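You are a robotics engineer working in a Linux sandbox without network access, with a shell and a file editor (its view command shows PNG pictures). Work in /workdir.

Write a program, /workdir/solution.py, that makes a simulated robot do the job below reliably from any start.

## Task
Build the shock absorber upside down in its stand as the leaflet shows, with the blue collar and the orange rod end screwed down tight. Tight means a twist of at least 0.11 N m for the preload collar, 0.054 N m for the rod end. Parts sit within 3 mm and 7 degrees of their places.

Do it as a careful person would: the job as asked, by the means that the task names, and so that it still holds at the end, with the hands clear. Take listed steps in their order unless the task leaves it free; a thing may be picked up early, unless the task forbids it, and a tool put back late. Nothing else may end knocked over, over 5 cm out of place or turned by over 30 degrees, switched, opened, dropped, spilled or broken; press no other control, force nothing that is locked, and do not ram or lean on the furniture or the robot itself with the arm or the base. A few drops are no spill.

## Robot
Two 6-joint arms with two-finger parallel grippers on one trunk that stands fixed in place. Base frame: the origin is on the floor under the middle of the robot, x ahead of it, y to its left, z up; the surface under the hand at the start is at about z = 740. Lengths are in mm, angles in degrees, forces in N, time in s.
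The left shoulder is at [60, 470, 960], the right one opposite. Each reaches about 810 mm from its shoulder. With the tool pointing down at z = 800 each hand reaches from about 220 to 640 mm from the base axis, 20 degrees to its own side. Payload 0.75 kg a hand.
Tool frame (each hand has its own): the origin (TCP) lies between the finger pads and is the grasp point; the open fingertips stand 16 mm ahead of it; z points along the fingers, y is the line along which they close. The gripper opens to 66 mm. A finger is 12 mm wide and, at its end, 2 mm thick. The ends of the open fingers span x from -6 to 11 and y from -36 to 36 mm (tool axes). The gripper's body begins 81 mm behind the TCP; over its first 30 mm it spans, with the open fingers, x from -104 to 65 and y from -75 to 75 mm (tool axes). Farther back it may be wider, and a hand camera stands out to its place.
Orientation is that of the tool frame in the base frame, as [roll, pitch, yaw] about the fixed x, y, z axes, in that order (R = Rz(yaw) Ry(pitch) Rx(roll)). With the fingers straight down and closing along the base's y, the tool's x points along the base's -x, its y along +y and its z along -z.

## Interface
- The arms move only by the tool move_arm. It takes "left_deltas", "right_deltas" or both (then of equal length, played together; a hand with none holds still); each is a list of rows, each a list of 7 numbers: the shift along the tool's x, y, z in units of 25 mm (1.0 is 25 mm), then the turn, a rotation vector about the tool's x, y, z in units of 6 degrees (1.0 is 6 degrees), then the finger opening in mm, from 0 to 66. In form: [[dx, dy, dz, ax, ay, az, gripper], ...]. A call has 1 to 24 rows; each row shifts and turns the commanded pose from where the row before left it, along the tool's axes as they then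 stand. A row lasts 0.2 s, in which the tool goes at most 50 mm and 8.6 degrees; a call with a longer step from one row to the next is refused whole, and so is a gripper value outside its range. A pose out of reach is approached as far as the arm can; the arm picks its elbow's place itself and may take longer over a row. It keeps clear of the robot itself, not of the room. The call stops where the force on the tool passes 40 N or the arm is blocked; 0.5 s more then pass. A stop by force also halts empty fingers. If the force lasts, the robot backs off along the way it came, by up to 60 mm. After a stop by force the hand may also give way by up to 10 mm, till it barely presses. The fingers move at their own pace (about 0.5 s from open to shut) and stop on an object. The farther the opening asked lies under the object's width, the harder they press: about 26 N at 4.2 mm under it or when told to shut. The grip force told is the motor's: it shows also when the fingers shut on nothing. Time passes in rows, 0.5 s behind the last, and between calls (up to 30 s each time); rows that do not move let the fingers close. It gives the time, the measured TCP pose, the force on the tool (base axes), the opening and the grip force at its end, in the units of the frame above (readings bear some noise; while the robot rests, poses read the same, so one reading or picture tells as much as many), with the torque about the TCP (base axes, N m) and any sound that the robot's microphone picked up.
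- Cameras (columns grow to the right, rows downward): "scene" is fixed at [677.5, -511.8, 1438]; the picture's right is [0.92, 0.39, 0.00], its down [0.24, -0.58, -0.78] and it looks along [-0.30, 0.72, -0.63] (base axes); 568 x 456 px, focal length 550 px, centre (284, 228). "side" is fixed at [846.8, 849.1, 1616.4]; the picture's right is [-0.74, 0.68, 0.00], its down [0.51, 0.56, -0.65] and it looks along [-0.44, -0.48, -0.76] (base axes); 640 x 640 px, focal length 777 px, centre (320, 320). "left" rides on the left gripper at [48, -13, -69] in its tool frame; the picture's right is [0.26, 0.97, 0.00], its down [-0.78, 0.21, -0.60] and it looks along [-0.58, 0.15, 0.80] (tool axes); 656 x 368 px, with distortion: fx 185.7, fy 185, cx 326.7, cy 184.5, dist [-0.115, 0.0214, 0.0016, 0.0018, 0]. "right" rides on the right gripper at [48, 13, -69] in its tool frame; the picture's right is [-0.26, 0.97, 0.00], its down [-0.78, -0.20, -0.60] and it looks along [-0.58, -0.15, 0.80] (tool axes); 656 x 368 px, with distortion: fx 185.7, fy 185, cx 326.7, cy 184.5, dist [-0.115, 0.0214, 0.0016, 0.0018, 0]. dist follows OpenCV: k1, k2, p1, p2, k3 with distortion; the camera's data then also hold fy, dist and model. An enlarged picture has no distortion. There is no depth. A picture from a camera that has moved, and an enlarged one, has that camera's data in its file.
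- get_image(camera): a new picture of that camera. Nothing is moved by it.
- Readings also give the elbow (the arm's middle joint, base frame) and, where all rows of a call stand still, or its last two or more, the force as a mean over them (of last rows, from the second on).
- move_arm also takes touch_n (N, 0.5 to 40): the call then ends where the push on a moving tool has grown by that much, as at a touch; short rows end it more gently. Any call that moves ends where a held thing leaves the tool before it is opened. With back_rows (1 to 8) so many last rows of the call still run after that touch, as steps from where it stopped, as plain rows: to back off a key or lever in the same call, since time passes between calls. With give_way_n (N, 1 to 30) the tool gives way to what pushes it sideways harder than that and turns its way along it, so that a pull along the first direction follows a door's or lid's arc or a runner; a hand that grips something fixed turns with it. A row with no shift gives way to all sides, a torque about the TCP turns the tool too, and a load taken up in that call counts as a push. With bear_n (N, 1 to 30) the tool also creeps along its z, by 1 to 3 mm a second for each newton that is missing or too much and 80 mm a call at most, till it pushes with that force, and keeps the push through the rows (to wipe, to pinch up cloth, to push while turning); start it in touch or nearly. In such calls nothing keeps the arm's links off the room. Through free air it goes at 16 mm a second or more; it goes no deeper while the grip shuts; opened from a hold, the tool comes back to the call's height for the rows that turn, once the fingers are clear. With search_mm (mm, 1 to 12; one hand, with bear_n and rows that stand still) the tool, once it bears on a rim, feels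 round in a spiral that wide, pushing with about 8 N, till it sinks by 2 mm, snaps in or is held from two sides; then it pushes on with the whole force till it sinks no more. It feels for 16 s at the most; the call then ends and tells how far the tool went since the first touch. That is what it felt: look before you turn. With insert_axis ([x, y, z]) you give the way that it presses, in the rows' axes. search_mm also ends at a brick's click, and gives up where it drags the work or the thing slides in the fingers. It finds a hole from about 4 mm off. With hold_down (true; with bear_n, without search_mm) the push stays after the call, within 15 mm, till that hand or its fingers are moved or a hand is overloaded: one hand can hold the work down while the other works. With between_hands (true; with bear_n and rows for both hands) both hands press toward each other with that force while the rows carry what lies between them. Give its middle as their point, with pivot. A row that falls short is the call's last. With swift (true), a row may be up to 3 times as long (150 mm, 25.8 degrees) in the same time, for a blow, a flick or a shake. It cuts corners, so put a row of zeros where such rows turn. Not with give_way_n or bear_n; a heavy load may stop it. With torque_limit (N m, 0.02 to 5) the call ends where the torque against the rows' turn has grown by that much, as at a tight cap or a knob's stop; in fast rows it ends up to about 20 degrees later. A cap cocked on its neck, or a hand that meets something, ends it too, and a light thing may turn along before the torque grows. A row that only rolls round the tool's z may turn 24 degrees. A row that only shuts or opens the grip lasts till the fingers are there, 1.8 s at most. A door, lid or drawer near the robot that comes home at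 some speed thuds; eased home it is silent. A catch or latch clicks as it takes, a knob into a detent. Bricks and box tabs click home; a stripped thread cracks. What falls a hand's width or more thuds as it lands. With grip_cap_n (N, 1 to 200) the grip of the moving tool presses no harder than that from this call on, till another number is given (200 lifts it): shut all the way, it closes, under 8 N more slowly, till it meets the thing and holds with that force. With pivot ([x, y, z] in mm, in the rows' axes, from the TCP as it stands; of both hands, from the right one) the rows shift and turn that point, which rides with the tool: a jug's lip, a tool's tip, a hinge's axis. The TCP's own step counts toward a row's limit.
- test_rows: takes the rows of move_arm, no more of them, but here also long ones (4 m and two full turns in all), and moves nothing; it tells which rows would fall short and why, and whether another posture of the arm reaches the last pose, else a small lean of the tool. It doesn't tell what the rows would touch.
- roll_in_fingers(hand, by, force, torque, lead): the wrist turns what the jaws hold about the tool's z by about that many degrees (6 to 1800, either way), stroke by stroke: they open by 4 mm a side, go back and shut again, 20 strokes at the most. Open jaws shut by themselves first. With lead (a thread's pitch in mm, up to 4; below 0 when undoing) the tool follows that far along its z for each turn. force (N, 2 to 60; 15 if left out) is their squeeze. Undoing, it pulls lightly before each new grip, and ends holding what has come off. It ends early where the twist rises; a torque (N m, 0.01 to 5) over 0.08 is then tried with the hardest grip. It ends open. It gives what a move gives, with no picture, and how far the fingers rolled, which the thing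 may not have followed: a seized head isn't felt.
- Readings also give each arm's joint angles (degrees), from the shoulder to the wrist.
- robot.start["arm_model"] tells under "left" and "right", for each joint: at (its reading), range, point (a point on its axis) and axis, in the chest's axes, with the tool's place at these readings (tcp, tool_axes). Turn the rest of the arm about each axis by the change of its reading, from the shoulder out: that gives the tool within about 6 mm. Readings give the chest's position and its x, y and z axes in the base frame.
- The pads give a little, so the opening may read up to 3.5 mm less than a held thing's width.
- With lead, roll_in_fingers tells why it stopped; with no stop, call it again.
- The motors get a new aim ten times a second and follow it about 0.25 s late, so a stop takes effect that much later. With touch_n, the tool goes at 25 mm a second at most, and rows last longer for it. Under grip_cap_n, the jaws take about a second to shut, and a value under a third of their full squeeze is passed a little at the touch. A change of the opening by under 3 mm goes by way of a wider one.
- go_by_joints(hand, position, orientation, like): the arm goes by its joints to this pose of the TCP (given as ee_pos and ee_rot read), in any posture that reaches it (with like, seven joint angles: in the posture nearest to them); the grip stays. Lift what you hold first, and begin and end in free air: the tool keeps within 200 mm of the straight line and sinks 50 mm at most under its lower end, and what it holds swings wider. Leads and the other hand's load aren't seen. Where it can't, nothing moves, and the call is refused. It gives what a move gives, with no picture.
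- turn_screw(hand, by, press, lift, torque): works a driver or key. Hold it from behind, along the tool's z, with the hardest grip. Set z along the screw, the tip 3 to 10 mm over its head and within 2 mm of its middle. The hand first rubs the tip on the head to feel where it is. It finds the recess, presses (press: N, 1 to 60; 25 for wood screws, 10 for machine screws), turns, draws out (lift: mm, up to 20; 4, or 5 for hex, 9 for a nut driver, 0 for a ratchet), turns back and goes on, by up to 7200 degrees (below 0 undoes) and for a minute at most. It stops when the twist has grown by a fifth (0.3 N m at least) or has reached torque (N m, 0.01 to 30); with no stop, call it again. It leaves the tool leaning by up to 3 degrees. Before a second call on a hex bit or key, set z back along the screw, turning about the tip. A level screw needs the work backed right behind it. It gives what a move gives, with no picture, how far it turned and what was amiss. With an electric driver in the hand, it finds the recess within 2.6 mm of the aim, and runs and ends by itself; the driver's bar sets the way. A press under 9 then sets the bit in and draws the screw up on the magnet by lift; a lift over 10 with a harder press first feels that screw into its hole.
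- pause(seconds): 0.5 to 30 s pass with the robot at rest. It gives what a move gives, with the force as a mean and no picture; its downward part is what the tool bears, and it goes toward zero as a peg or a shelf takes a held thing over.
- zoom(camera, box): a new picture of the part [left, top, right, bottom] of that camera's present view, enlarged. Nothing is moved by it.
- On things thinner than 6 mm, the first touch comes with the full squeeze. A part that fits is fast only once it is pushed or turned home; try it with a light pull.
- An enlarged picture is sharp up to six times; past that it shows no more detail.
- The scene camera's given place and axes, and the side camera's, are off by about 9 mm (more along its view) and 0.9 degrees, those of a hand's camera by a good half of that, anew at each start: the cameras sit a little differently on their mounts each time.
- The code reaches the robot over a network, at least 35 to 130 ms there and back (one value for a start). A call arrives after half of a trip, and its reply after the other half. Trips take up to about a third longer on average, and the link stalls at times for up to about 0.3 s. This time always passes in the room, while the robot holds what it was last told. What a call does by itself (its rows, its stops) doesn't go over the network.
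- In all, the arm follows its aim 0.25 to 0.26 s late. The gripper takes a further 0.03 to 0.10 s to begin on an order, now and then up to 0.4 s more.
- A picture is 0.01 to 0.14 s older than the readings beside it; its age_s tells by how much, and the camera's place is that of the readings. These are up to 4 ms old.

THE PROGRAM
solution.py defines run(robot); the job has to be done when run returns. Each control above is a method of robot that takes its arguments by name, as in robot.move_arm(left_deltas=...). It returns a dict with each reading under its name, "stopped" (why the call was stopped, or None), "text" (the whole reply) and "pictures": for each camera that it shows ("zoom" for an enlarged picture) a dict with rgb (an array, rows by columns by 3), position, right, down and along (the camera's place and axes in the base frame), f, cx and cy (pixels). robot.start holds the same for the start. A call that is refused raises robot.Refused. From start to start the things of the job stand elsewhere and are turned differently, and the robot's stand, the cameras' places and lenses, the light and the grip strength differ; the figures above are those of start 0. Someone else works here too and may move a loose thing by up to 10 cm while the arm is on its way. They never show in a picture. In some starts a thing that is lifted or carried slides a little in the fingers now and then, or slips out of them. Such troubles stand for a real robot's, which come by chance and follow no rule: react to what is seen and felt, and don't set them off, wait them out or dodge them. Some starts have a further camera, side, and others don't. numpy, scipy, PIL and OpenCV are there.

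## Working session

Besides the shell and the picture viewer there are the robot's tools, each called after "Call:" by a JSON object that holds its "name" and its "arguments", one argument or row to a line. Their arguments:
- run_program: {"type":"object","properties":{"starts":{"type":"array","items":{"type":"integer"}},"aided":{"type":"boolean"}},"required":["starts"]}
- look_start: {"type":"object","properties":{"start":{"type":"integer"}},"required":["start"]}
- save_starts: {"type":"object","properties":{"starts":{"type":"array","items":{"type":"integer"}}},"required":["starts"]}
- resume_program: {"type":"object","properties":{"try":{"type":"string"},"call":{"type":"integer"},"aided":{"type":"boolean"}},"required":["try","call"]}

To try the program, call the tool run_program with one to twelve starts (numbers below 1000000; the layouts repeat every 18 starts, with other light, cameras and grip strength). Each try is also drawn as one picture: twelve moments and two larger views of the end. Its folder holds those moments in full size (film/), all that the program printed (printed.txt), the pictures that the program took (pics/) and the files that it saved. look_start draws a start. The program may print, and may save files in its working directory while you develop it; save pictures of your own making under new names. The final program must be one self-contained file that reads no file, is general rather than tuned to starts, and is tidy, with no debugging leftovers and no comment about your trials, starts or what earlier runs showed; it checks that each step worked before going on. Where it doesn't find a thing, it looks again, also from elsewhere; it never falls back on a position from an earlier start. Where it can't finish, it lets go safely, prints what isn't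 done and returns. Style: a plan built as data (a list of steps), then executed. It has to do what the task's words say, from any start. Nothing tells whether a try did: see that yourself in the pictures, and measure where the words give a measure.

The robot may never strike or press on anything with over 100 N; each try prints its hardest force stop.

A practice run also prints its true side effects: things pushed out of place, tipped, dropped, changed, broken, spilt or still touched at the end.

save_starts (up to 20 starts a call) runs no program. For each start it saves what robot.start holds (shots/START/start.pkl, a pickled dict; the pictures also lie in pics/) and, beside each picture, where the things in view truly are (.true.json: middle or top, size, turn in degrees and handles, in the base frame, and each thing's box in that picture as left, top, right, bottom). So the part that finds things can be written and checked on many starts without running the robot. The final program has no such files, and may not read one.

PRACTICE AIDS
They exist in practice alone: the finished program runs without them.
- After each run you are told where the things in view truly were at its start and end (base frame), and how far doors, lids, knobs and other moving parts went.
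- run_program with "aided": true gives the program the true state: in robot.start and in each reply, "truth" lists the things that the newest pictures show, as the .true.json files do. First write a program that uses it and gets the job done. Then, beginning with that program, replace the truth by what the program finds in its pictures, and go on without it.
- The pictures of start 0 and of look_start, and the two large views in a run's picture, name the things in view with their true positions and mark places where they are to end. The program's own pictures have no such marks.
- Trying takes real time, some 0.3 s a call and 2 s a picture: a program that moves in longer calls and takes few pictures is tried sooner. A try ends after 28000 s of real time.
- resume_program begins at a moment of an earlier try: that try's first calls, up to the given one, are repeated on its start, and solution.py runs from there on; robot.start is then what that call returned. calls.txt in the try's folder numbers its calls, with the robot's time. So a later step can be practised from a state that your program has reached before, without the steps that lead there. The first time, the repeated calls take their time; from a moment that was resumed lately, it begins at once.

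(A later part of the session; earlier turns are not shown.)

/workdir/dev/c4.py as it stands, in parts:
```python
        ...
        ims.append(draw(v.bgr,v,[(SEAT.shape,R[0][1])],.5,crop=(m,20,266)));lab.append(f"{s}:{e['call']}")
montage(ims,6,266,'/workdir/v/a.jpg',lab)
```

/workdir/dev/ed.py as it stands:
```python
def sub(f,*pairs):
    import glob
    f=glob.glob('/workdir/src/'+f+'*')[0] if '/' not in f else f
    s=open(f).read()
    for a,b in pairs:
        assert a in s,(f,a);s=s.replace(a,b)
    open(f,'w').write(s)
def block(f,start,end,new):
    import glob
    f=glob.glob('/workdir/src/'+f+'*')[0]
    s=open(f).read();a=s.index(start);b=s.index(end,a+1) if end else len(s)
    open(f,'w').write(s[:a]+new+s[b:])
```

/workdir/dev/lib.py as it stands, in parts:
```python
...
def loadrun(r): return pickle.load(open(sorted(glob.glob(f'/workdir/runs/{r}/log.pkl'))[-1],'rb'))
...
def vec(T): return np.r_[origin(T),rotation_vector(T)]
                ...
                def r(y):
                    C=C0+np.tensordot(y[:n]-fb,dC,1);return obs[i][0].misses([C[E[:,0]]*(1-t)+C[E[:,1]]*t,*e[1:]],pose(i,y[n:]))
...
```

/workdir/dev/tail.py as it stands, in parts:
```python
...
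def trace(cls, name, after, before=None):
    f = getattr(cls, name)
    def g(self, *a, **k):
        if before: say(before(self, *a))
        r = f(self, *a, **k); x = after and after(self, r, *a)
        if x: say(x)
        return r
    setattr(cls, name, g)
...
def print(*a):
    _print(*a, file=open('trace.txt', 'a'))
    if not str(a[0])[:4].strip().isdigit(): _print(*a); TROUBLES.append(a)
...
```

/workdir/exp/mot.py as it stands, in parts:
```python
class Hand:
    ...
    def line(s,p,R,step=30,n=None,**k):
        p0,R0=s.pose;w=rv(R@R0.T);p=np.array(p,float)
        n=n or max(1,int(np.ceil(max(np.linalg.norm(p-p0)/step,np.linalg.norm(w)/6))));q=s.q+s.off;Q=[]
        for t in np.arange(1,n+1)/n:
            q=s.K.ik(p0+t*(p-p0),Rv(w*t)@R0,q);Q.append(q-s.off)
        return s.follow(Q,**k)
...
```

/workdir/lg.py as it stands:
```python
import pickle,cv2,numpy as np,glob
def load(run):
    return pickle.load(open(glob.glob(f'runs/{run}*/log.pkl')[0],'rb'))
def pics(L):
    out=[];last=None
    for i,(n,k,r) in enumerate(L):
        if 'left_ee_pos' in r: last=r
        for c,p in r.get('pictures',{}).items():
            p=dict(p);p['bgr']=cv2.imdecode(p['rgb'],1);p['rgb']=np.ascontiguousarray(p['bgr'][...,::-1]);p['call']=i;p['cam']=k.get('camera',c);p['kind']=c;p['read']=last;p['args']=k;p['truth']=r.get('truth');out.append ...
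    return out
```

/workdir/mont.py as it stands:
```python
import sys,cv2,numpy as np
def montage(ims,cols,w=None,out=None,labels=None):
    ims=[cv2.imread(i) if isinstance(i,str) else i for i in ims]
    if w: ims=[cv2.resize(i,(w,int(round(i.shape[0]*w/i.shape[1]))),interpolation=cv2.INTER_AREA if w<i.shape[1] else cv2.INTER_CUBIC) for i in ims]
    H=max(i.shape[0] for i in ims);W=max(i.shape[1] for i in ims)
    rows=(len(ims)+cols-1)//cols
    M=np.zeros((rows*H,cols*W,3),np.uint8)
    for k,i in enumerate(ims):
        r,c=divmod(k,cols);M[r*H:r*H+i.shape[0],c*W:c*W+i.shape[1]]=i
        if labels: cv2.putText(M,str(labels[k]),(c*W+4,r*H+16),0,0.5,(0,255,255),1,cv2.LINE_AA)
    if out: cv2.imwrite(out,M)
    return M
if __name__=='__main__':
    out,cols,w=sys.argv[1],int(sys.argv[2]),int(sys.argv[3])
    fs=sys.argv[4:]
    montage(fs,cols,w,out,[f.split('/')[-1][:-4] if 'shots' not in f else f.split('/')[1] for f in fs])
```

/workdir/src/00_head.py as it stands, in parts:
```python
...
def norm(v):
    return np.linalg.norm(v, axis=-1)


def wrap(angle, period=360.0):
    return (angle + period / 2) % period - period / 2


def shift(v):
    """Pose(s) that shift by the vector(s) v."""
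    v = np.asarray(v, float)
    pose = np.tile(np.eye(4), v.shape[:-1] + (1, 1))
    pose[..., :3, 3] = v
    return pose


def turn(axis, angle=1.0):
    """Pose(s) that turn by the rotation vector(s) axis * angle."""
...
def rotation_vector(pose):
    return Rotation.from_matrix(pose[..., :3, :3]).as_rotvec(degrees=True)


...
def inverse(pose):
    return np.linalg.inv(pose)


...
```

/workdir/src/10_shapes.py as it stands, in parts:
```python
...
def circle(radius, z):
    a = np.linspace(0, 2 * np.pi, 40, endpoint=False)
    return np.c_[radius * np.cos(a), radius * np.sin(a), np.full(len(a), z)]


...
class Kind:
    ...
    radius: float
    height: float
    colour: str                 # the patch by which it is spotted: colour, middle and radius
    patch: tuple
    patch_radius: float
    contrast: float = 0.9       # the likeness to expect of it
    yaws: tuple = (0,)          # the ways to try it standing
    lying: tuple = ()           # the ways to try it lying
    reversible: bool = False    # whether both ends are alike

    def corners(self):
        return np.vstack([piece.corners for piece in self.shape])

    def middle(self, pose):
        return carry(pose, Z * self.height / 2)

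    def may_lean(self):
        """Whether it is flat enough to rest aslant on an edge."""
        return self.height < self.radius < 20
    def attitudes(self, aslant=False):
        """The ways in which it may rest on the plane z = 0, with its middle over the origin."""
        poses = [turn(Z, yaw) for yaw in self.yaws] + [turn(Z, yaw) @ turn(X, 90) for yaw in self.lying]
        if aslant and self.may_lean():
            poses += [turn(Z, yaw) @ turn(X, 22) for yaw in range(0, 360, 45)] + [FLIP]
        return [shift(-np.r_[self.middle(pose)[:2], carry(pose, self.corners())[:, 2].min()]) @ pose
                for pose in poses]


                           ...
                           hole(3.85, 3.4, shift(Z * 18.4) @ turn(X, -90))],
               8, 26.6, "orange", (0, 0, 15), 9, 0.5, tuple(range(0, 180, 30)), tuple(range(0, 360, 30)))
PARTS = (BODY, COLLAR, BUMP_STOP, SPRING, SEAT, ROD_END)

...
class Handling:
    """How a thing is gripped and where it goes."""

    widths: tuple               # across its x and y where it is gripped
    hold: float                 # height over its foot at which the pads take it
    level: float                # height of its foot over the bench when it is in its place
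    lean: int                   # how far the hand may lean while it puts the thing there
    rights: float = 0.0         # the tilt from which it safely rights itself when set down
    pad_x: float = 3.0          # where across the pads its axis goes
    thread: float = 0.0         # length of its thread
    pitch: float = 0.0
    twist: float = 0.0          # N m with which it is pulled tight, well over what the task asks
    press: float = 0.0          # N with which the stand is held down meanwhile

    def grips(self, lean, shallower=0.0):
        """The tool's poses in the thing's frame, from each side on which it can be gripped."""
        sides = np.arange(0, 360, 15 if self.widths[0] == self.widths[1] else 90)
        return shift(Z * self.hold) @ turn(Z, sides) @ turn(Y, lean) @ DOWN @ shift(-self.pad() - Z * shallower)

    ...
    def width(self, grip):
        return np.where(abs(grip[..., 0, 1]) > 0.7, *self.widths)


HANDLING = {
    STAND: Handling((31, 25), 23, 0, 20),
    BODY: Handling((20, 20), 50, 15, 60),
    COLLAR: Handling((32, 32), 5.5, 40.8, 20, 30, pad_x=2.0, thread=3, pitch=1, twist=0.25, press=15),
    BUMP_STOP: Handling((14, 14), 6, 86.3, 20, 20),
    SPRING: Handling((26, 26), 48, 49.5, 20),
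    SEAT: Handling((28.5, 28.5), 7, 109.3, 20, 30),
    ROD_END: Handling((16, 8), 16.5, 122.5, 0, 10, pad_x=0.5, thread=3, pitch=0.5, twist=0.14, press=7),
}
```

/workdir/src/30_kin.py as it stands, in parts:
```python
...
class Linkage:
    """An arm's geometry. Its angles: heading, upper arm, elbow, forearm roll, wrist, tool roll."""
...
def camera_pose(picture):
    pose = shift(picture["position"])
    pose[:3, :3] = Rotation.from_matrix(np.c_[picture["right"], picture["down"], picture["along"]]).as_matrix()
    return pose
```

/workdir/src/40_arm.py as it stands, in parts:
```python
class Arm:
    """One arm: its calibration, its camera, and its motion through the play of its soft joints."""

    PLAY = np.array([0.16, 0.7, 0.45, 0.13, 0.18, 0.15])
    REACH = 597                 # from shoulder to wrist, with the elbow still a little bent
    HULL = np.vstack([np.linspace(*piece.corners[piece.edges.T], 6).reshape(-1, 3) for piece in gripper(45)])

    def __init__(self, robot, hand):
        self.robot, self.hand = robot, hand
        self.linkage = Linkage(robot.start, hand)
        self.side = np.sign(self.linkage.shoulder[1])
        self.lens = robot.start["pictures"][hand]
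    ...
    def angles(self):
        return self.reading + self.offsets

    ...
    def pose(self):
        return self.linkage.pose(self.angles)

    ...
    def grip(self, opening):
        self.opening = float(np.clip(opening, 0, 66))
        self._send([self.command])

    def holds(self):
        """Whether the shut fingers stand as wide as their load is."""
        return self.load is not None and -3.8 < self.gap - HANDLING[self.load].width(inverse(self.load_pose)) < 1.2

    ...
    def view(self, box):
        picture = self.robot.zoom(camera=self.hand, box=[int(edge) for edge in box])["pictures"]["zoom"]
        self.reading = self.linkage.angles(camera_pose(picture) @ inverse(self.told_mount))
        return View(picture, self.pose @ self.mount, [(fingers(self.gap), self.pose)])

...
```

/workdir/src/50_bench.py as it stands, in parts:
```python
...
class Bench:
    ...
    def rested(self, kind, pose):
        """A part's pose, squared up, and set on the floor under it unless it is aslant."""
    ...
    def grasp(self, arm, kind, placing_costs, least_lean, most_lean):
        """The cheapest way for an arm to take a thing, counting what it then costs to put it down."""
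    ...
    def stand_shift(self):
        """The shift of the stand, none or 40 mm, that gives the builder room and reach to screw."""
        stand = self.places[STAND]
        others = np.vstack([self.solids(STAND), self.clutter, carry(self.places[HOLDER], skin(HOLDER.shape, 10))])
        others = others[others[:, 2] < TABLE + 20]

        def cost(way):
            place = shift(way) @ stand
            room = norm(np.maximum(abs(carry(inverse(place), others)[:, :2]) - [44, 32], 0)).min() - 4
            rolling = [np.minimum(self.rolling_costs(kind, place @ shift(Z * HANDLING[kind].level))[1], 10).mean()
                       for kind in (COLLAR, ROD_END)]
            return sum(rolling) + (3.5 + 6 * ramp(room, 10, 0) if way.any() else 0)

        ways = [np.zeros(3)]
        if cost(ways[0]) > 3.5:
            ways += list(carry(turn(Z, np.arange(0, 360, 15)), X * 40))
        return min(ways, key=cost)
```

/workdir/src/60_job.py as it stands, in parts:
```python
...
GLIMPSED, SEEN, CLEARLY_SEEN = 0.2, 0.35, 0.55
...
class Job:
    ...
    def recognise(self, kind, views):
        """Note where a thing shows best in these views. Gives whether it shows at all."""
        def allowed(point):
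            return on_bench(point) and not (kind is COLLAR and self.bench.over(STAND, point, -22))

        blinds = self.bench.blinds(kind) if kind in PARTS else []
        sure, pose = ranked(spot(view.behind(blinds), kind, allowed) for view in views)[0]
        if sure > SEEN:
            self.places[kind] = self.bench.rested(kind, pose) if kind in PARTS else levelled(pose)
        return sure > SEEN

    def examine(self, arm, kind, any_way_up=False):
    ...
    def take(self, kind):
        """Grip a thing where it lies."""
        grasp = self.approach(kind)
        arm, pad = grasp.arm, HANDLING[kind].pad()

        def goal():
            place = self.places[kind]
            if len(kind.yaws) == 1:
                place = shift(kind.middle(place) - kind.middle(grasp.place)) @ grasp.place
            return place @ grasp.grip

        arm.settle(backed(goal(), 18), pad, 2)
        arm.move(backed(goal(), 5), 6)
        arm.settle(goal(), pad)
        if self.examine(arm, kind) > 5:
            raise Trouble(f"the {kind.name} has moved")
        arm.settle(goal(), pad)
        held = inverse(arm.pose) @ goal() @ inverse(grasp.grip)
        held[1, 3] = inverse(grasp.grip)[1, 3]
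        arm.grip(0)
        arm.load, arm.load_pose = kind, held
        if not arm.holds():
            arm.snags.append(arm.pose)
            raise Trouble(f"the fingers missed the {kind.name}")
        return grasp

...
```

```bash
cd /workdir/dev; export OMP_NUM_THREADS=1 OPENBLAS_NUM_THREADS=1; cat > play2.py <<'E'
from lib import *
D=pickle.load(open('play.pkl','rb'));K=Linkage(loadrun('023_start54')[0][2],'left')
for s,rows in D.items():
    cr=np.array([vec(inverse(K.pose(a['q']))@K.pose(b['q'])) for a,b in zip(rows,rows[1:]) if a['kind']=='m' and b['kind']=='z'])
    m=[r for r in rows if r['kind']=='m'];out=[]
    for j in (0,1,2,4):
        v=[]
        for a,b,c in zip(m,m[1:],m[2:]):
            d1,d2=(b['q']-a['q'])[j],(c['q']-b['q'])[j]
            if d1*d2<0 and .12<abs(d2)<3 and .12<abs(d1) and abs(c['q']-b['q']).max()<3 and c['op']>0 and b['op']>0: v.append(np.sign(d2)*((c['qc']-c['q'])-(b['qc']-b['q']))[j]/2)
        out.append(f'j{j} n{len(v)} {np.percentile(v,[25,50,75]) if v else 0}')
    print(s[1:3],s[9:],cr.mean(0)[:3],cr.std(0)[:3],*out)
E
python play2.py
```

```text
25 72 [ 0.06 -0.2  -0.1 ] [0.19 0.21 0.15] j0 n9 [0.08 0.09 0.09] j1 n2 [0.2  0.38 0.56] j2 n12 [0.2  0.29 0.37] j4 n21 [-0.02  0.12  0.2 ]
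25 73 [-0.23 -0.06  0.  ] [0.24 0.2  0.16] j0 n2 [0.11 0.14 0.18] j1 n0 0 j2 n4 [0.24 0.31 0.37] j4 n5 [0.09 0.1  0.13]
25 74 [ 0.02 -0.34 -0.2 ] [0.28 0.25 0.15] j0 n10 [0.03 0.07 0.1 ] j1 n2 [0.62 0.66 0.69] j2 n23 [0.03 0.1  0.22] j4 n23 [-0.07  0.02  0.13]
25 75 [-0.01 -0.04  0.01] [0.27 0.22 0.15] j0 n2 [0.04 0.08 0.11] j1 n2 [0.12 0.39 0.66] j2 n11 [0.13 0.34 0.36] j4 n21 [-0.07 -0.01  0.1 ]
25 76 [-0.27 -0.01 -0.35] [0.29 0.26 0.18] j0 n7 [0.03 0.06 0.07] j1 n3 [0.68 0.74 0.81] j2 n23 [0.08 0.19 0.27] j4 n22 [-0.1   0.03  0.15]
25 77 [ 0.02  0.34 -0.18] [0.25 0.29 0.14] j0 n3 [0.03 0.1  0.14] j1 n0 0 j2 n22 [-0.02  0.15  0.27] j4 n32 [-0.05  0.09  0.14]
25 80 [-0.18  0.36 -0.16] [0.27 0.33 0.17] j0 n9 [0.06 0.09 0.12] j1 n2 [0.61 0.67 0.74] j2 n25 [0.01 0.2  0.26] j4 n25 [-0.06  0.06  0.12]
25 81 [-0.33 -0.14  0.36] [0.28 0.24 0.18] j0 n11 [0.09 0.11 0.16] j1 n6 [0.59 0.62 0.76] j2 n40 [-0.01  0.16  0.24] j4 n35 [-0.1   0.    0.12]
25 83 [ 0.16 -0.06  0.25] [0.22 0.19 0.16] j0 n6 [0.09 0.1  0.12] j1 n4 [0.52 0.7  0.82] j2 n15 [0.24 0.31 0.33] j4 n23 [-0.03  0.06  0.09]
25 85 [-0.06 -0.08  0.07] [0.26 0.16 0.16] j0 n10 [0.06 0.08 0.13] j1 n4 [0.42 0.61 0.72] j2 n28 [0.18 0.22 0.37] j4 n44 [-0.07  0.05  0.14]
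25 86 [ 0.04  0.17 -0.04] [0.24 0.21 0.16] j0 n5 [0.1  0.11 0.11] j1 n3 [0.35 0.63 0.75] j2 n16 [0.18 0.25 0.29] j4 n22 [-0.07 -0.01  0.06]
25 89 [-0.09  0.23 -0.16] [0.14 0.18 0.12] j0 n4 [0.03 0.07 0.1 ] j1 n1 [0.89 0.89 0.89] j2 n3 [0.15 0.3  0.45] j4 n2 [0.18 0.22 0.26]
27 104 [-0.13  0.07 -0.03] [0.26 0.23 0.15] j0 n4 [0.09 0.1  0.11] j1 n1 [-0.03 -0.03 -0.03] j2 n26 [0.07 0.15 0.25] j4 n27 [-0.01  0.12  0.16]
27 73 [-0.19  0.    0.02] [0.21 0.27 0.16] j0 n9 [0.07 0.08 0.11] j1 n5 [0.03 0.04 0.62] j2 n25 [0.06 0.24 0.32] j4 n27 [-0.02  0.04  0.12]
27 78 [-0.16  0.28  0.05] [0.22 0.22 0.25] j0 n1 [0.16 0.16 0.16] j1 n0 0 j2 n6 [0.07 0.18 0.23] j4 n5 [0.03 0.06 0.08]
27 79 [0.28 0.02 0.26] [0.22 0.25 0.17] j0 n4 [0.06 0.1  0.13] j1 n7 [0.35 0.51 0.58] j2 n17 [0.   0.18 0.32] j4 n31 [-0.03  0.09  0.17]
27 81 [-0.29 -0.1   0.34] [0.26 0.25 0.16] j0 n5 [0.05 0.08 0.1 ] j1 n5 [0.57 0.61 0.85] j2 n27 [-0.12  0.05  0.29] j4 n22 [-0.05  0.01  0.17]
27 82 [-0.56 -0.21 -0.25] [0.27 0.3  0.26] j0 n3 [0.06 0.09 0.12] j1 n0 0 j2 n3 [-0.05 -0.01  0.08] j4 n8 [0.16 0.21 0.22]
27 84 [ 0.1  -0.13 -0.18] [0.23 0.27 0.17] j0 n5 [0.09 0.11 0.13] j1 n2 [0.12 0.28 0.45] j2 n18 [-0.06  0.1   0.17] j4 n35 [-0.1   0.06  0.13]
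27 85 [ 0.03 -0.09  0.1 ] [0.3  0.21 0.17] j0 n1 [0.07 0.07 0.07] j1 n1 [0.03 0.03 0.03] j2 n6 [-0.01  0.19  0.23] j4 n9 [-0.03 -0.    0.05]
27 87 [-0.32  0.18  0.12] [0.22 0.23 0.14] j0 n4 [0.03 0.07 0.1 ] j1 n0 0 j2 n14 [0.18 0.27 0.31] j4 n8 [-0.13 -0.02  0.06]
27 88 [-0.23 -0.1   0.01] [0.28 0.26 0.17] j0 n16 [0.07 0.08 0.11] j1 n4 [0.7  0.75 0.79] j2 n21 [0.09 0.16 0.27] j4 n27 [-0.07  0.07  0.15]
27 89 [-0.08  0.18 -0.13] [0.18 0.2  0.15] j0 n11 [0.01 0.04 0.09] j1 n4 [0.48 0.68 0.76] j2 n13 [0.04 0.26 0.34] j4 n24 [0.   0.08 0.17]
27 90 [-0.   -0.55 -0.02] [0.16 0.29 0.17] j0 n0 0 j1 n0 0 j2 n3 [0.19 0.22 0.23] j4 n6 [-0.09 -0.06  0.11]
```

```bash
cd /workdir/dev; export OMP_NUM_THREADS=1 OPENBLAS_NUM_THREADS=1; cat > play3.py <<'E'
from lib import *
D=pickle.load(open('play.pkl','rb'));K=Linkage(loadrun('023_start54')[0][2],'left')
zz=[];mm=[];mz=[];zm=[];mv=[]
for s,rows in D.items():
    d=lambda a,b:vec(inverse(K.pose(a['q']))@K.pose(b['q']))
    P=list(zip(rows,rows[1:]))
    still=lambda b:b['kind']=='m' and not b['rows'][:,:6].any()
    zz+=[d(a,b) for a,b in P if a['kind']=='z' and b['kind']=='z']
    mm+=[d(a,b) for a,b in P if a['kind']=='m' and still(b) and b['op']>0 and a['op']>0]
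    x=np.array([d(a,b) for a,b in P if a['kind']=='m' and b['kind']=='z']);mz+=list(x-x.mean(0))
    y=np.array([d(a,b) for a,b in P if still(a) and b['kind']=='z']);zm+=list(y-x.mean(0))
    if s.endswith('87'): print(y[:12]);print(x.mean(0))
for n,v in (('zz',zz),('mm',mm),('mz',mz),('still->z',zm)): v=np.array(v);print(n,len(v),v.std(0),np.median(abs(v),0))
L=loadrun('027_start87')
for c in range(2,12):
    n,k,r=L[c];print(c,n,r.get('left_ee_pos'),r.get('left_ee_rot'),r.get('left_joint angles'),*[(p['position'],p['along']) for p in r['pictures'].values()][:1])
E
python play3.py
```

```text
[[ 0.02  0.08  0.1  -0.   -0.06 -0.02]
 [ 0.01 -0.    0.12 -0.01 -0.04 -0.02]
 [-0.06  0.13  0.05 -0.01 -0.03 -0.02]
 [-0.24  0.38  0.07 -0.01 -0.06 -0.04]
 [-0.21  0.16  0.26  0.03 -0.06 -0.06]
 [-0.45  0.16  0.27  0.07 -0.   -0.  ]
 [-0.26  0.02  0.07  0.03  0.05 -0.02]
 [-0.37  0.22  0.13  0.07 -0.   -0.01]
 [-0.63  0.24  0.07  0.04  0.01  0.01]
 [-0.23  0.34  0.27  0.05 -0.05  0.04]]
[-0.32  0.18  0.12  0.03 -0.04 -0.01]
zz 1087 [0.06 0.05 0.07 0.01 0.01 0.03] [0.01 0.01 0.   0.   0.   0.  ]
mm 58 [ 88.45 132.01 105.5    4.18   2.45  38.69] [0.67 0.37 0.5  0.1  0.1  0.  ]
mz 2218 [0.25 0.24 0.17 0.04 0.05 0.06] [0.16 0.16 0.11 0.03 0.03 0.03]
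still->z 196 [0.22 0.23 0.17 0.04 0.04 0.03] [0.16 0.15 0.11 0.03 0.02 0.02]
2 move_arm [265.5, 113.7, 1080.4] [179.3, -0.6, 179.8] [59.9, 11.2, 0.0, 71.6, 0.2, 98.1, 59.7]
3 move_arm [265.6, 113.7, 1080.4] [179.3, -0.6, 179.8] [59.9, 11.2, 0.0, 71.6, 0.3, 98.1, 59.7]
4 move_arm [265.6, 113.7, 1080.4] [179.3, -0.7, 179.8] [59.9, 11.2, 0.0, 71.6, 0.3, 98.1, 59.7]
5 move_arm [430.7, 129.5, 1041.5] [179.9, 14.5, 165.1] [45.5, 20.3, 0.0, 66.9, -7.5, 80.4, 31.1]
6 move_arm [431.4, 128.9, 1041.8] [180.0, 14.7, 165.1] [45.5, 20.4, 0.0, 66.9, -7.5, 80.1, 31.1]
7 zoom None None None (array([ 366. ,  132.9, 1096.9]), array([ 0.78, -0.05, -0.63]))
8 move_arm [431.5, 128.9, 1041.8] [180.0, 14.7, 165.1] [45.5, 20.4, 0.0, 66.8, -7.5, 80.1, 31.1]
9 zoom None None None (array([ 366.1,  132.8, 1096.9]), array([ 0.78, -0.05, -0.63]))
10 move_arm [431.6, 128.8, 1041.8] [180.0, 14.7, 165.1] [45.5, 20.4, 0.0, 66.8, -7.5, 80.2, 31.0]
11 zoom None None None (array([ 366.3,  132.8, 1097. ]), array([ 0.78, -0.05, -0.63]))
```

```bash
cd /workdir/dev; export OMP_NUM_THREADS=1 OPENBLAS_NUM_THREADS=1; cat > play4.py <<'E'
from lib import *
D=pickle.load(open('play.pkl','rb'))
# replay the play model to recover the intended joint motion
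PL=Arm.PLAY;R=[]
for s,rows in D.items():
    m=[r for r in rows if r['kind']=='m'];ep=[];eps=[]
    for a,b in zip(m,m[1:]):
        small=abs(b['q']-a['q'])[:5].max()<4 and b['rows'][:,:5].any() and b['op']>0
        if small: ep.append((a,b))
        else: eps.append(ep);ep=[]
    for ep in eps:
        if len(ep)<5: continue
        dq=np.array([b['q']-a['q'] for a,b in ep]);lag=np.array([b['qc']-b['q'] for a,b in ep]);pre=np.array([b['qc']-a['q'] for a,b in ep])
        for j in (0,1,2,4):
            up,dn=dq[:,j]>.05,dq[:,j]<-.05
            if up.any() and dn.any():
                g=(lag[up,j].mean()+lag[dn,j].mean())/2
                R+=[(j,p-g,l-g,d) for p,l,d in zip(pre[:,j],lag[:,j],dq[:,j])]
R=np.array(R)
im=np.full((800,1600,3),255,np.uint8)
for k,(j,sc) in enumerate(((0,500),(1,150),(2,200),(4,300))):
    o=np.array([400+800*(k%2),200+400*(k//2)]);r=R[R[:,0]==j]
    cv2.line(im,(o[0]-390,o[1]),(o[0]+390,o[1]),(0,0,0));cv2.line(im,(o[0],o[1]-190),(o[0],o[1]+190),(0,0,0))
    for sg in (-1,1): cv2.line(im,(o[0]-390,int(o[1]+sg*PL[j]*sc)),(o[0]+390,int(o[1]+sg*PL[j]*sc)),(0,180,0))
    for _,p,l,d in r:
        if abs(p*sc)<390 and abs(l*sc)<195: cv2.circle(im,(int(o[0]+p*sc),int(o[1]-l*sc)),2,(200,0,0),-1)
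    cv2.putText(im,f'j{j} play {PL[j]} xmax {390/sc:.2f}',(o[0]-380,o[1]-170),0,.6,(0,0,255))
cv2.imwrite('/workdir/v/a.jpg',im)
E
python play4.py
```

```text
(no output)
```

View /workdir/v/a.jpg

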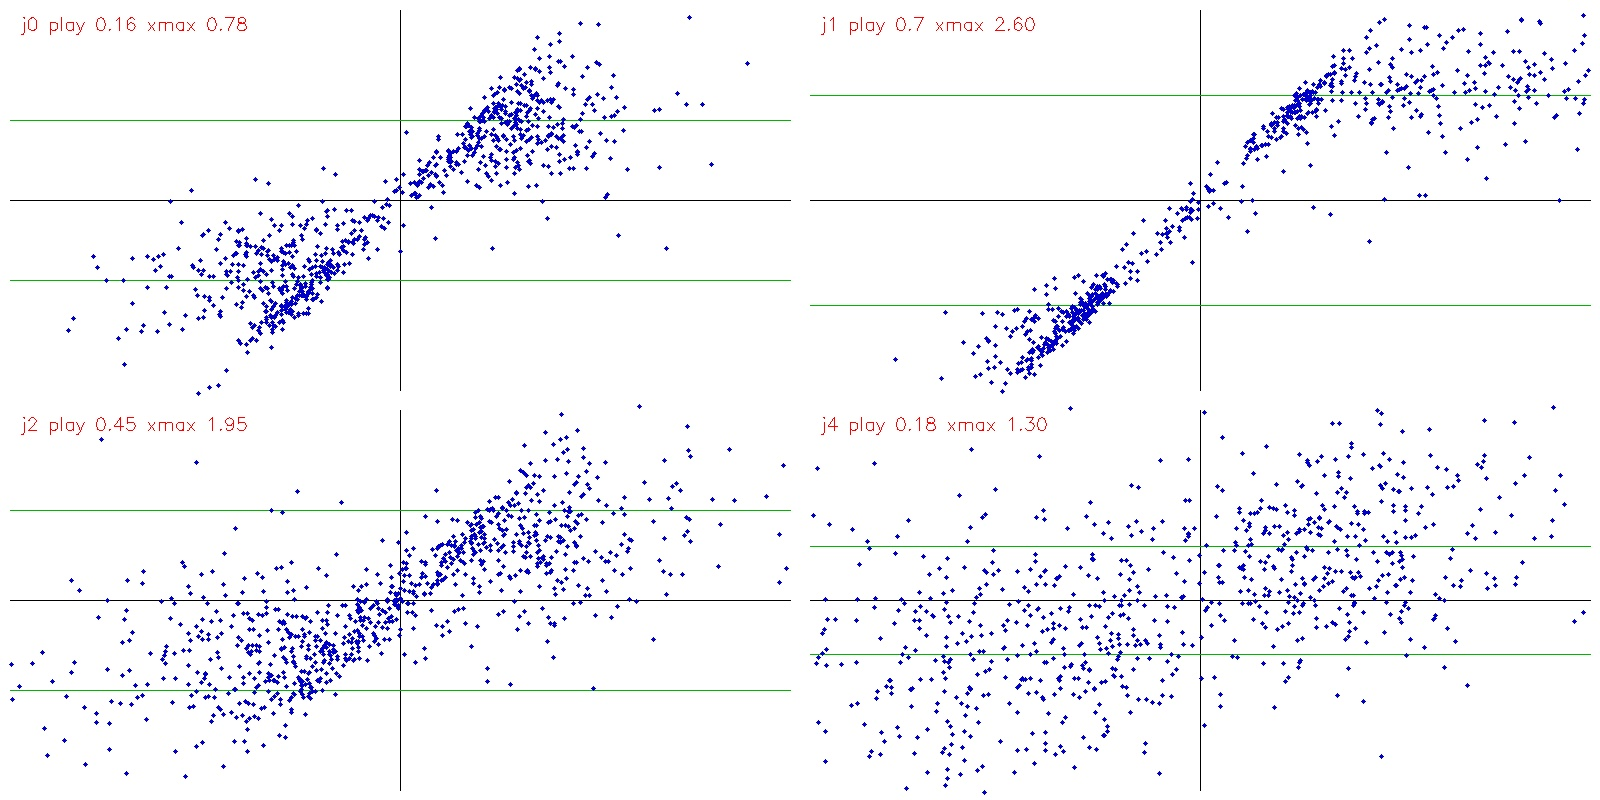

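```bash
cd /workdir; grep -h "drag" runs/027_*/trace.txt | cut -c1-150; cd dev; export OMP_NUM_THREADS=1 OPENBLAS_NUM_THREADS=1; cat > standpath.py <<'E'
from lib import *
for d in sorted(glob.glob(f'/workdir/runs/{sys.argv[1]}_start*')):
    L=pickle.load(open(d+'/log.pkl','rb'));o=[];last=None
    steps=[(int(l[:4]),l.split('STEP')[1].split('  t=')[0]) for l in open(d+'/trace.txt') if ' STEP ' in l]
    T=[(i,np.r_[t['centre'][:2],t['yaw']]) for i,l in enumerate(L) for t in l[2].get('truth',[]) if t['name']=='shock stand']
    for c,w in steps[4:]:
        v=[t for i,t in T if i<=c][-1]-T[0][1];o.append(f'{norm(v[:2]):.0f}/{wrap(v[2]):.0f}')
    print(d[-8:],*o)
E
python standpath.py '02[57]'
```

```text
  91       drag from [344.2  81.7 773.2]
  95       drag [-10.4 -38.6   0. ] to [336.7  43.9 772.8]
  95       drag from [468.    4.9 775.7]
 100       drag [-20.   34.6   0. ] to [445.9  37.3 776. ]
  98       drag from [356.4 218.2 774.7]
 102       drag [ 10.4 -38.6   0. ] to [367.2 179.8 773.7]
_start72 0/0 0/0 0/0 1/-5 1/-5 1/-5 1/-5 1/-5 1/-6
_start73 0/0 0/0 1/0 1/-4 1/-4 1/-4 1/-4
_start74 0/0 0/0 0/0 2/-6 2/-6 2/-6 2/-6 2/-6 1/-8
_start75 0/0 0/0 0/0 1/-4 1/-4 1/-4 1/-4 1/-4 2/-7
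_start76 36/0 36/0 36/0 35/-6 35/-6 35/-6 35/-6 35/-6 35/-8
_start77 0/0 0/0 0/0 8/-6 8/-6 8/-6 8/-6 8/-6 8/-6
_start80 0/0 0/1 0/1 1/-3 1/-3 1/-3 1/-3 1/-3 1/-5
_start81 0/0 0/0 1/0 1/-4 1/-4 1/-4 1/-4 10/11 9/7
_start83 0/0 0/0 0/0 3/-5 3/-5 3/-5 3/-5 3/-5 3/-7
_start85 37/-1 34/3 34/3 32/-2 32/-2 32/-2 32/-2 32/-2 32/-2
_start86 40/-1 40/-1 40/-1 41/-6 41/-6 41/-6 41/-6 41/-6 41/-8
_start89 38/0 38/0 38/0 38/0
start104 38/-1 38/-1 38/-1 44/-12 44/-12 44/-12 44/-12 44/-12 44/-12 44/-12
_start73 0/0 0/0 1/0 9/-9 9/-9 9/-9 9/-9 9/-9 9/-10 9/-10
_start78 0/0 0/0 0/0 0/-3 0/-3 0/-3 0/-3
_start79 0/0 0/0 0/0 1/-3 1/-3 1/-3 1/-3 1/-3 1/-5 1/-5
_start81 0/0 0/0 0/0 7/-12 7/-12 7/-12 7/-12 7/-12 7/-15 7/-15
_start82 0/0 0/0 1/0 1/-6 1/-6 1/-6
_start84 0/0 0/0 0/0 3/-3 3/-3 3/-3 3/-3 3/-3 3/-3 3/-3
_start85 39/-1 39/-1 39/-1 36/-7 36/-7 36/-7
_start87 0/0 0/0 0/0 1/-2 1/-2 1/-2 1/-2 1/-2 1/-2
_start88 0/0 0/0 0/0 1/-5 1/-5 1/-5 1/-5 1/-5 1/-6 1/-6
_start89 39/0 39/0 39/0 45/-8 45/-8 45/-8 45/-8 45/-8 46/-9 46/-9
_start90 0/0
```

```bash
cd /workdir; for s in 104 81 73 89; do echo $s; grep -h "wind" runs/027_start$s/trace.txt | cut -c1-330 | awk '/z 78[0-9]/' | tail -2; done
```

```text
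104
 495     wind False 1130 rel 165.0 z 785.0 stand -91.0 gap 30.2 -101:-0.04/-0 -95:0.04/11 -87:0.12/14 -80:0.23/13 -78:0.26/13 -75:0.31/13
 518     wind True 1158 rel 165.0 z 785.0 stand -93.0 gap 30.2 -93:-0.04/0 -87:0.04/11 -80:0.21/15 -77:0.30/16 -74:0.34/14
81
 335     wind False 1101 rel 132.0 z 785.0 stand 46.0 gap 30.0 -159:-0.02/0 -154:0.21/14 -150:0.28/12 -147:0.24/15 -144:0.15/14 -141:0.23/14 -139:0.31/12 -136:0.24/16
 364     wind True 1125 rel 132.0 z 785.0 stand 41.0 gap 29.2 -155:0.01/2 -150:0.29/9 -147:0.27/15 -142:0.03/14 -135:0.21/14 -133:0.27/12 -129:0.25/15 -127:0.30/14 -124:0.42/14
73
 398     wind False 1209 rel -164.0 z 785.0 stand 159.0 gap 26.8 -150:0.03/1 -143:0.13/17 -141:0.21/11 -138:0.29/17 -134:0.11/14 -126:0.13/12
 417     wind True 1233 rel -165.0 z 785.0 stand 159.0 gap 29.1 -155:-0.03/1 -149:0.12/15 -142:0.32/15 -141:0.56/15
89
 338     wind False 1088 rel 110.0 z 785.0 stand -171.0 gap 29.5 -127:-0.02/-2 -121:0.10/12 -114:0.18/12 -111:0.19/12 -108:0.25/17 -105:0.26/19
 358     wind True 1111 rel 106.0 z 785.0 stand -172.0 gap 28.6 -134:0.02/-1 -128:0.09/14 -120:0.19/15 -117:0.17/17 -115:0.35/15 -112:0.36/15
```

```bash
cd /workdir/dev; export OMP_NUM_THREADS=1 OPENBLAS_NUM_THREADS=1; python - <<'E'
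from ed import *
sub('00',("""    return Rotation.from_matrix(pose[..., :3, :3]).as_rotvec(degrees=True)
""","""    vector = Rotation.from_matrix(pose[..., :3, :3].reshape(-1, 3, 3)).as_rotvec(degrees=True)
    return vector.reshape(pose.shape[:-2] + (3,))
"""))
sub('10',("""        poses = [turn(Z, yaw) for yaw in self.yaws] + [turn(Z, yaw) @ turn(X, 90) for yaw in self.lying]
""","""        poses = [turn(Z, yaw) for yaw in self.yaws]
        poses += [turn(Z, yaw) @ turn(X, 90) @ turn(Z, roll) for yaw, roll in product(self.lying, self.rolls)]
"""),
("""    reversible: bool = False    # whether both ends are alike
""","""    reversible: bool = False    # whether both ends are alike
    rolls: tuple = (0,)         # the sides on which it may lie
"""),
("tuple(range(0, 180, 30)), tuple(range(0, 360, 30)))\nPARTS","tuple(range(0, 180, 30)), tuple(range(0, 360, 30)),\n               rolls=(0, 90))\nPARTS"),
("""    lean: int                   # how far""","""    caught: float               # height over its place below which it can no longer fall off
    lean: int                   # how far"""),
("Handling((31, 25), 23, 0, 20)","Handling((31, 25), 23, 0, 0, 20)"),
("Handling((20, 20), 50, 15, 60)","Handling((20, 20), 50, 15, 2.5, 60)"),
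("5.5, 40.8, 20, 30","5.5, 40.8, 34, 20, 30"),("6, 86.3, 20, 20","6, 86.3, 36, 20, 20"),("48, 49.5, 20","48, 49.5, 25, 20"),
("(28.5, 28.5), 7, 109.3, 20, 30","(29, 29), 7, 109.3, 13, 20, 30"),("16.5, 122.5, 0, 10","16.5, 122.5, 5.5, 0, 10"))
sub('40',("[0.16, 0.7, 0.45, 0.13, 0.18, 0.15]","[0.15, 0.72, 0.38, 0.13, 0.17, 0.15]"),
("""        self.reading = self.linkage.angles(camera_pose(picture) @ inverse(self.told_mount))
""",""),
("""    def holds(self):""","""    def pinch(self, width):
        \"\"\"Shut the fingers on a thing so wide, and anew if it has cocked between them.\"\"\"
        self.grip(0)
        for _ in range(2):
            if self.gap > width - 0.75:
                self.grip(self.gap + 5)
                self.grip(0)

    def holds(self):"""))
sub('50',("none or 40 mm","none or 36 mm"),("X * 40","X * 36"))
sub('60',("""        if sure > SEEN:
            self.places[kind] = self.bench.rested(kind, pose) if any_way_up else pose
""","""        if sure > SEEN:
            pose = pose @ turn(Z, 180 * (pose[:3, 0] @ old[:3, 0] < 0))
            self.places[kind] = self.bench.rested(kind, pose) if any_way_up else pose
"""),
("""            if len(kind.yaws) == 1:
                place = shift(""","""            if HANDLING[kind].is_round():
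                place = shift("""),
("""        arm.grip(0)
        arm.load, arm.load_pose = kind, held
""","""        arm.pinch(HANDLING[kind].width(grasp.grip))
        arm.load, arm.load_pose = kind, held
"""))
sub('10',("15 if self.widths[0] == self.widths[1] else 90","15 if self.is_round() else 90"),
("    def grips(self, lean, shallower=0.0):","    def is_round(self):\n        return self.widths[0] == self.widths[1]\n\n    def grips(self, lean, shallower=0.0):"))
E
grep -h "grip .* 0 ->" ../runs/02[57]_*/trace.txt | awk '{print $NF}' | sort -n | uniq -c | awk '{printf "%s:%s ",$2,$1}'; echo; grep -B3 "drag from" ../runs/027_*/trace.txt | grep grip
```

```text
0.0:6 6.6:2 6.8:130 6.9:25 7.0:56 10.5:1 10.8:2 11.0:3 12.0:2 12.1:3 12.2:8 12.3:1 12.4:2 12.5:3 12.6:1 12.7:2 12.8:2 12.9:1 13.0:2 13.3:1 13.9:1 14.2:1 14.8:2 15.0:2 15.1:2 18.5:1 18.6:8 18.7:5 18.8:8 19.0:2 23.9:1 24.0:3 24.1:1 24.2:4 24.3:3 24.4:7 24.5:3 24.6:4 24.7:1 24.8:2 24.9:1 25.0:1 26.7:3 26.8:5 27.0:3 27.2:2 27.3:2 27.4:4 27.6:1 27.7:2 27.8:4 27.9:1 28.1:3 29.8:3 29.9:4 30.0:14 30.1:7 30.2:16 30.3:6 30.4:11 30.5:1 30.6:10 30.7:14 30.8:32 30.9:18 31.0:13 31.2:1 
../runs/027_start104/trace.txt-  91       grip left 0 -> 24.6
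../runs/027_start85/trace.txt-  95       grip left 0 -> 24.5
../runs/027_start89/trace.txt-  98       grip left 0 -> 30.6
```

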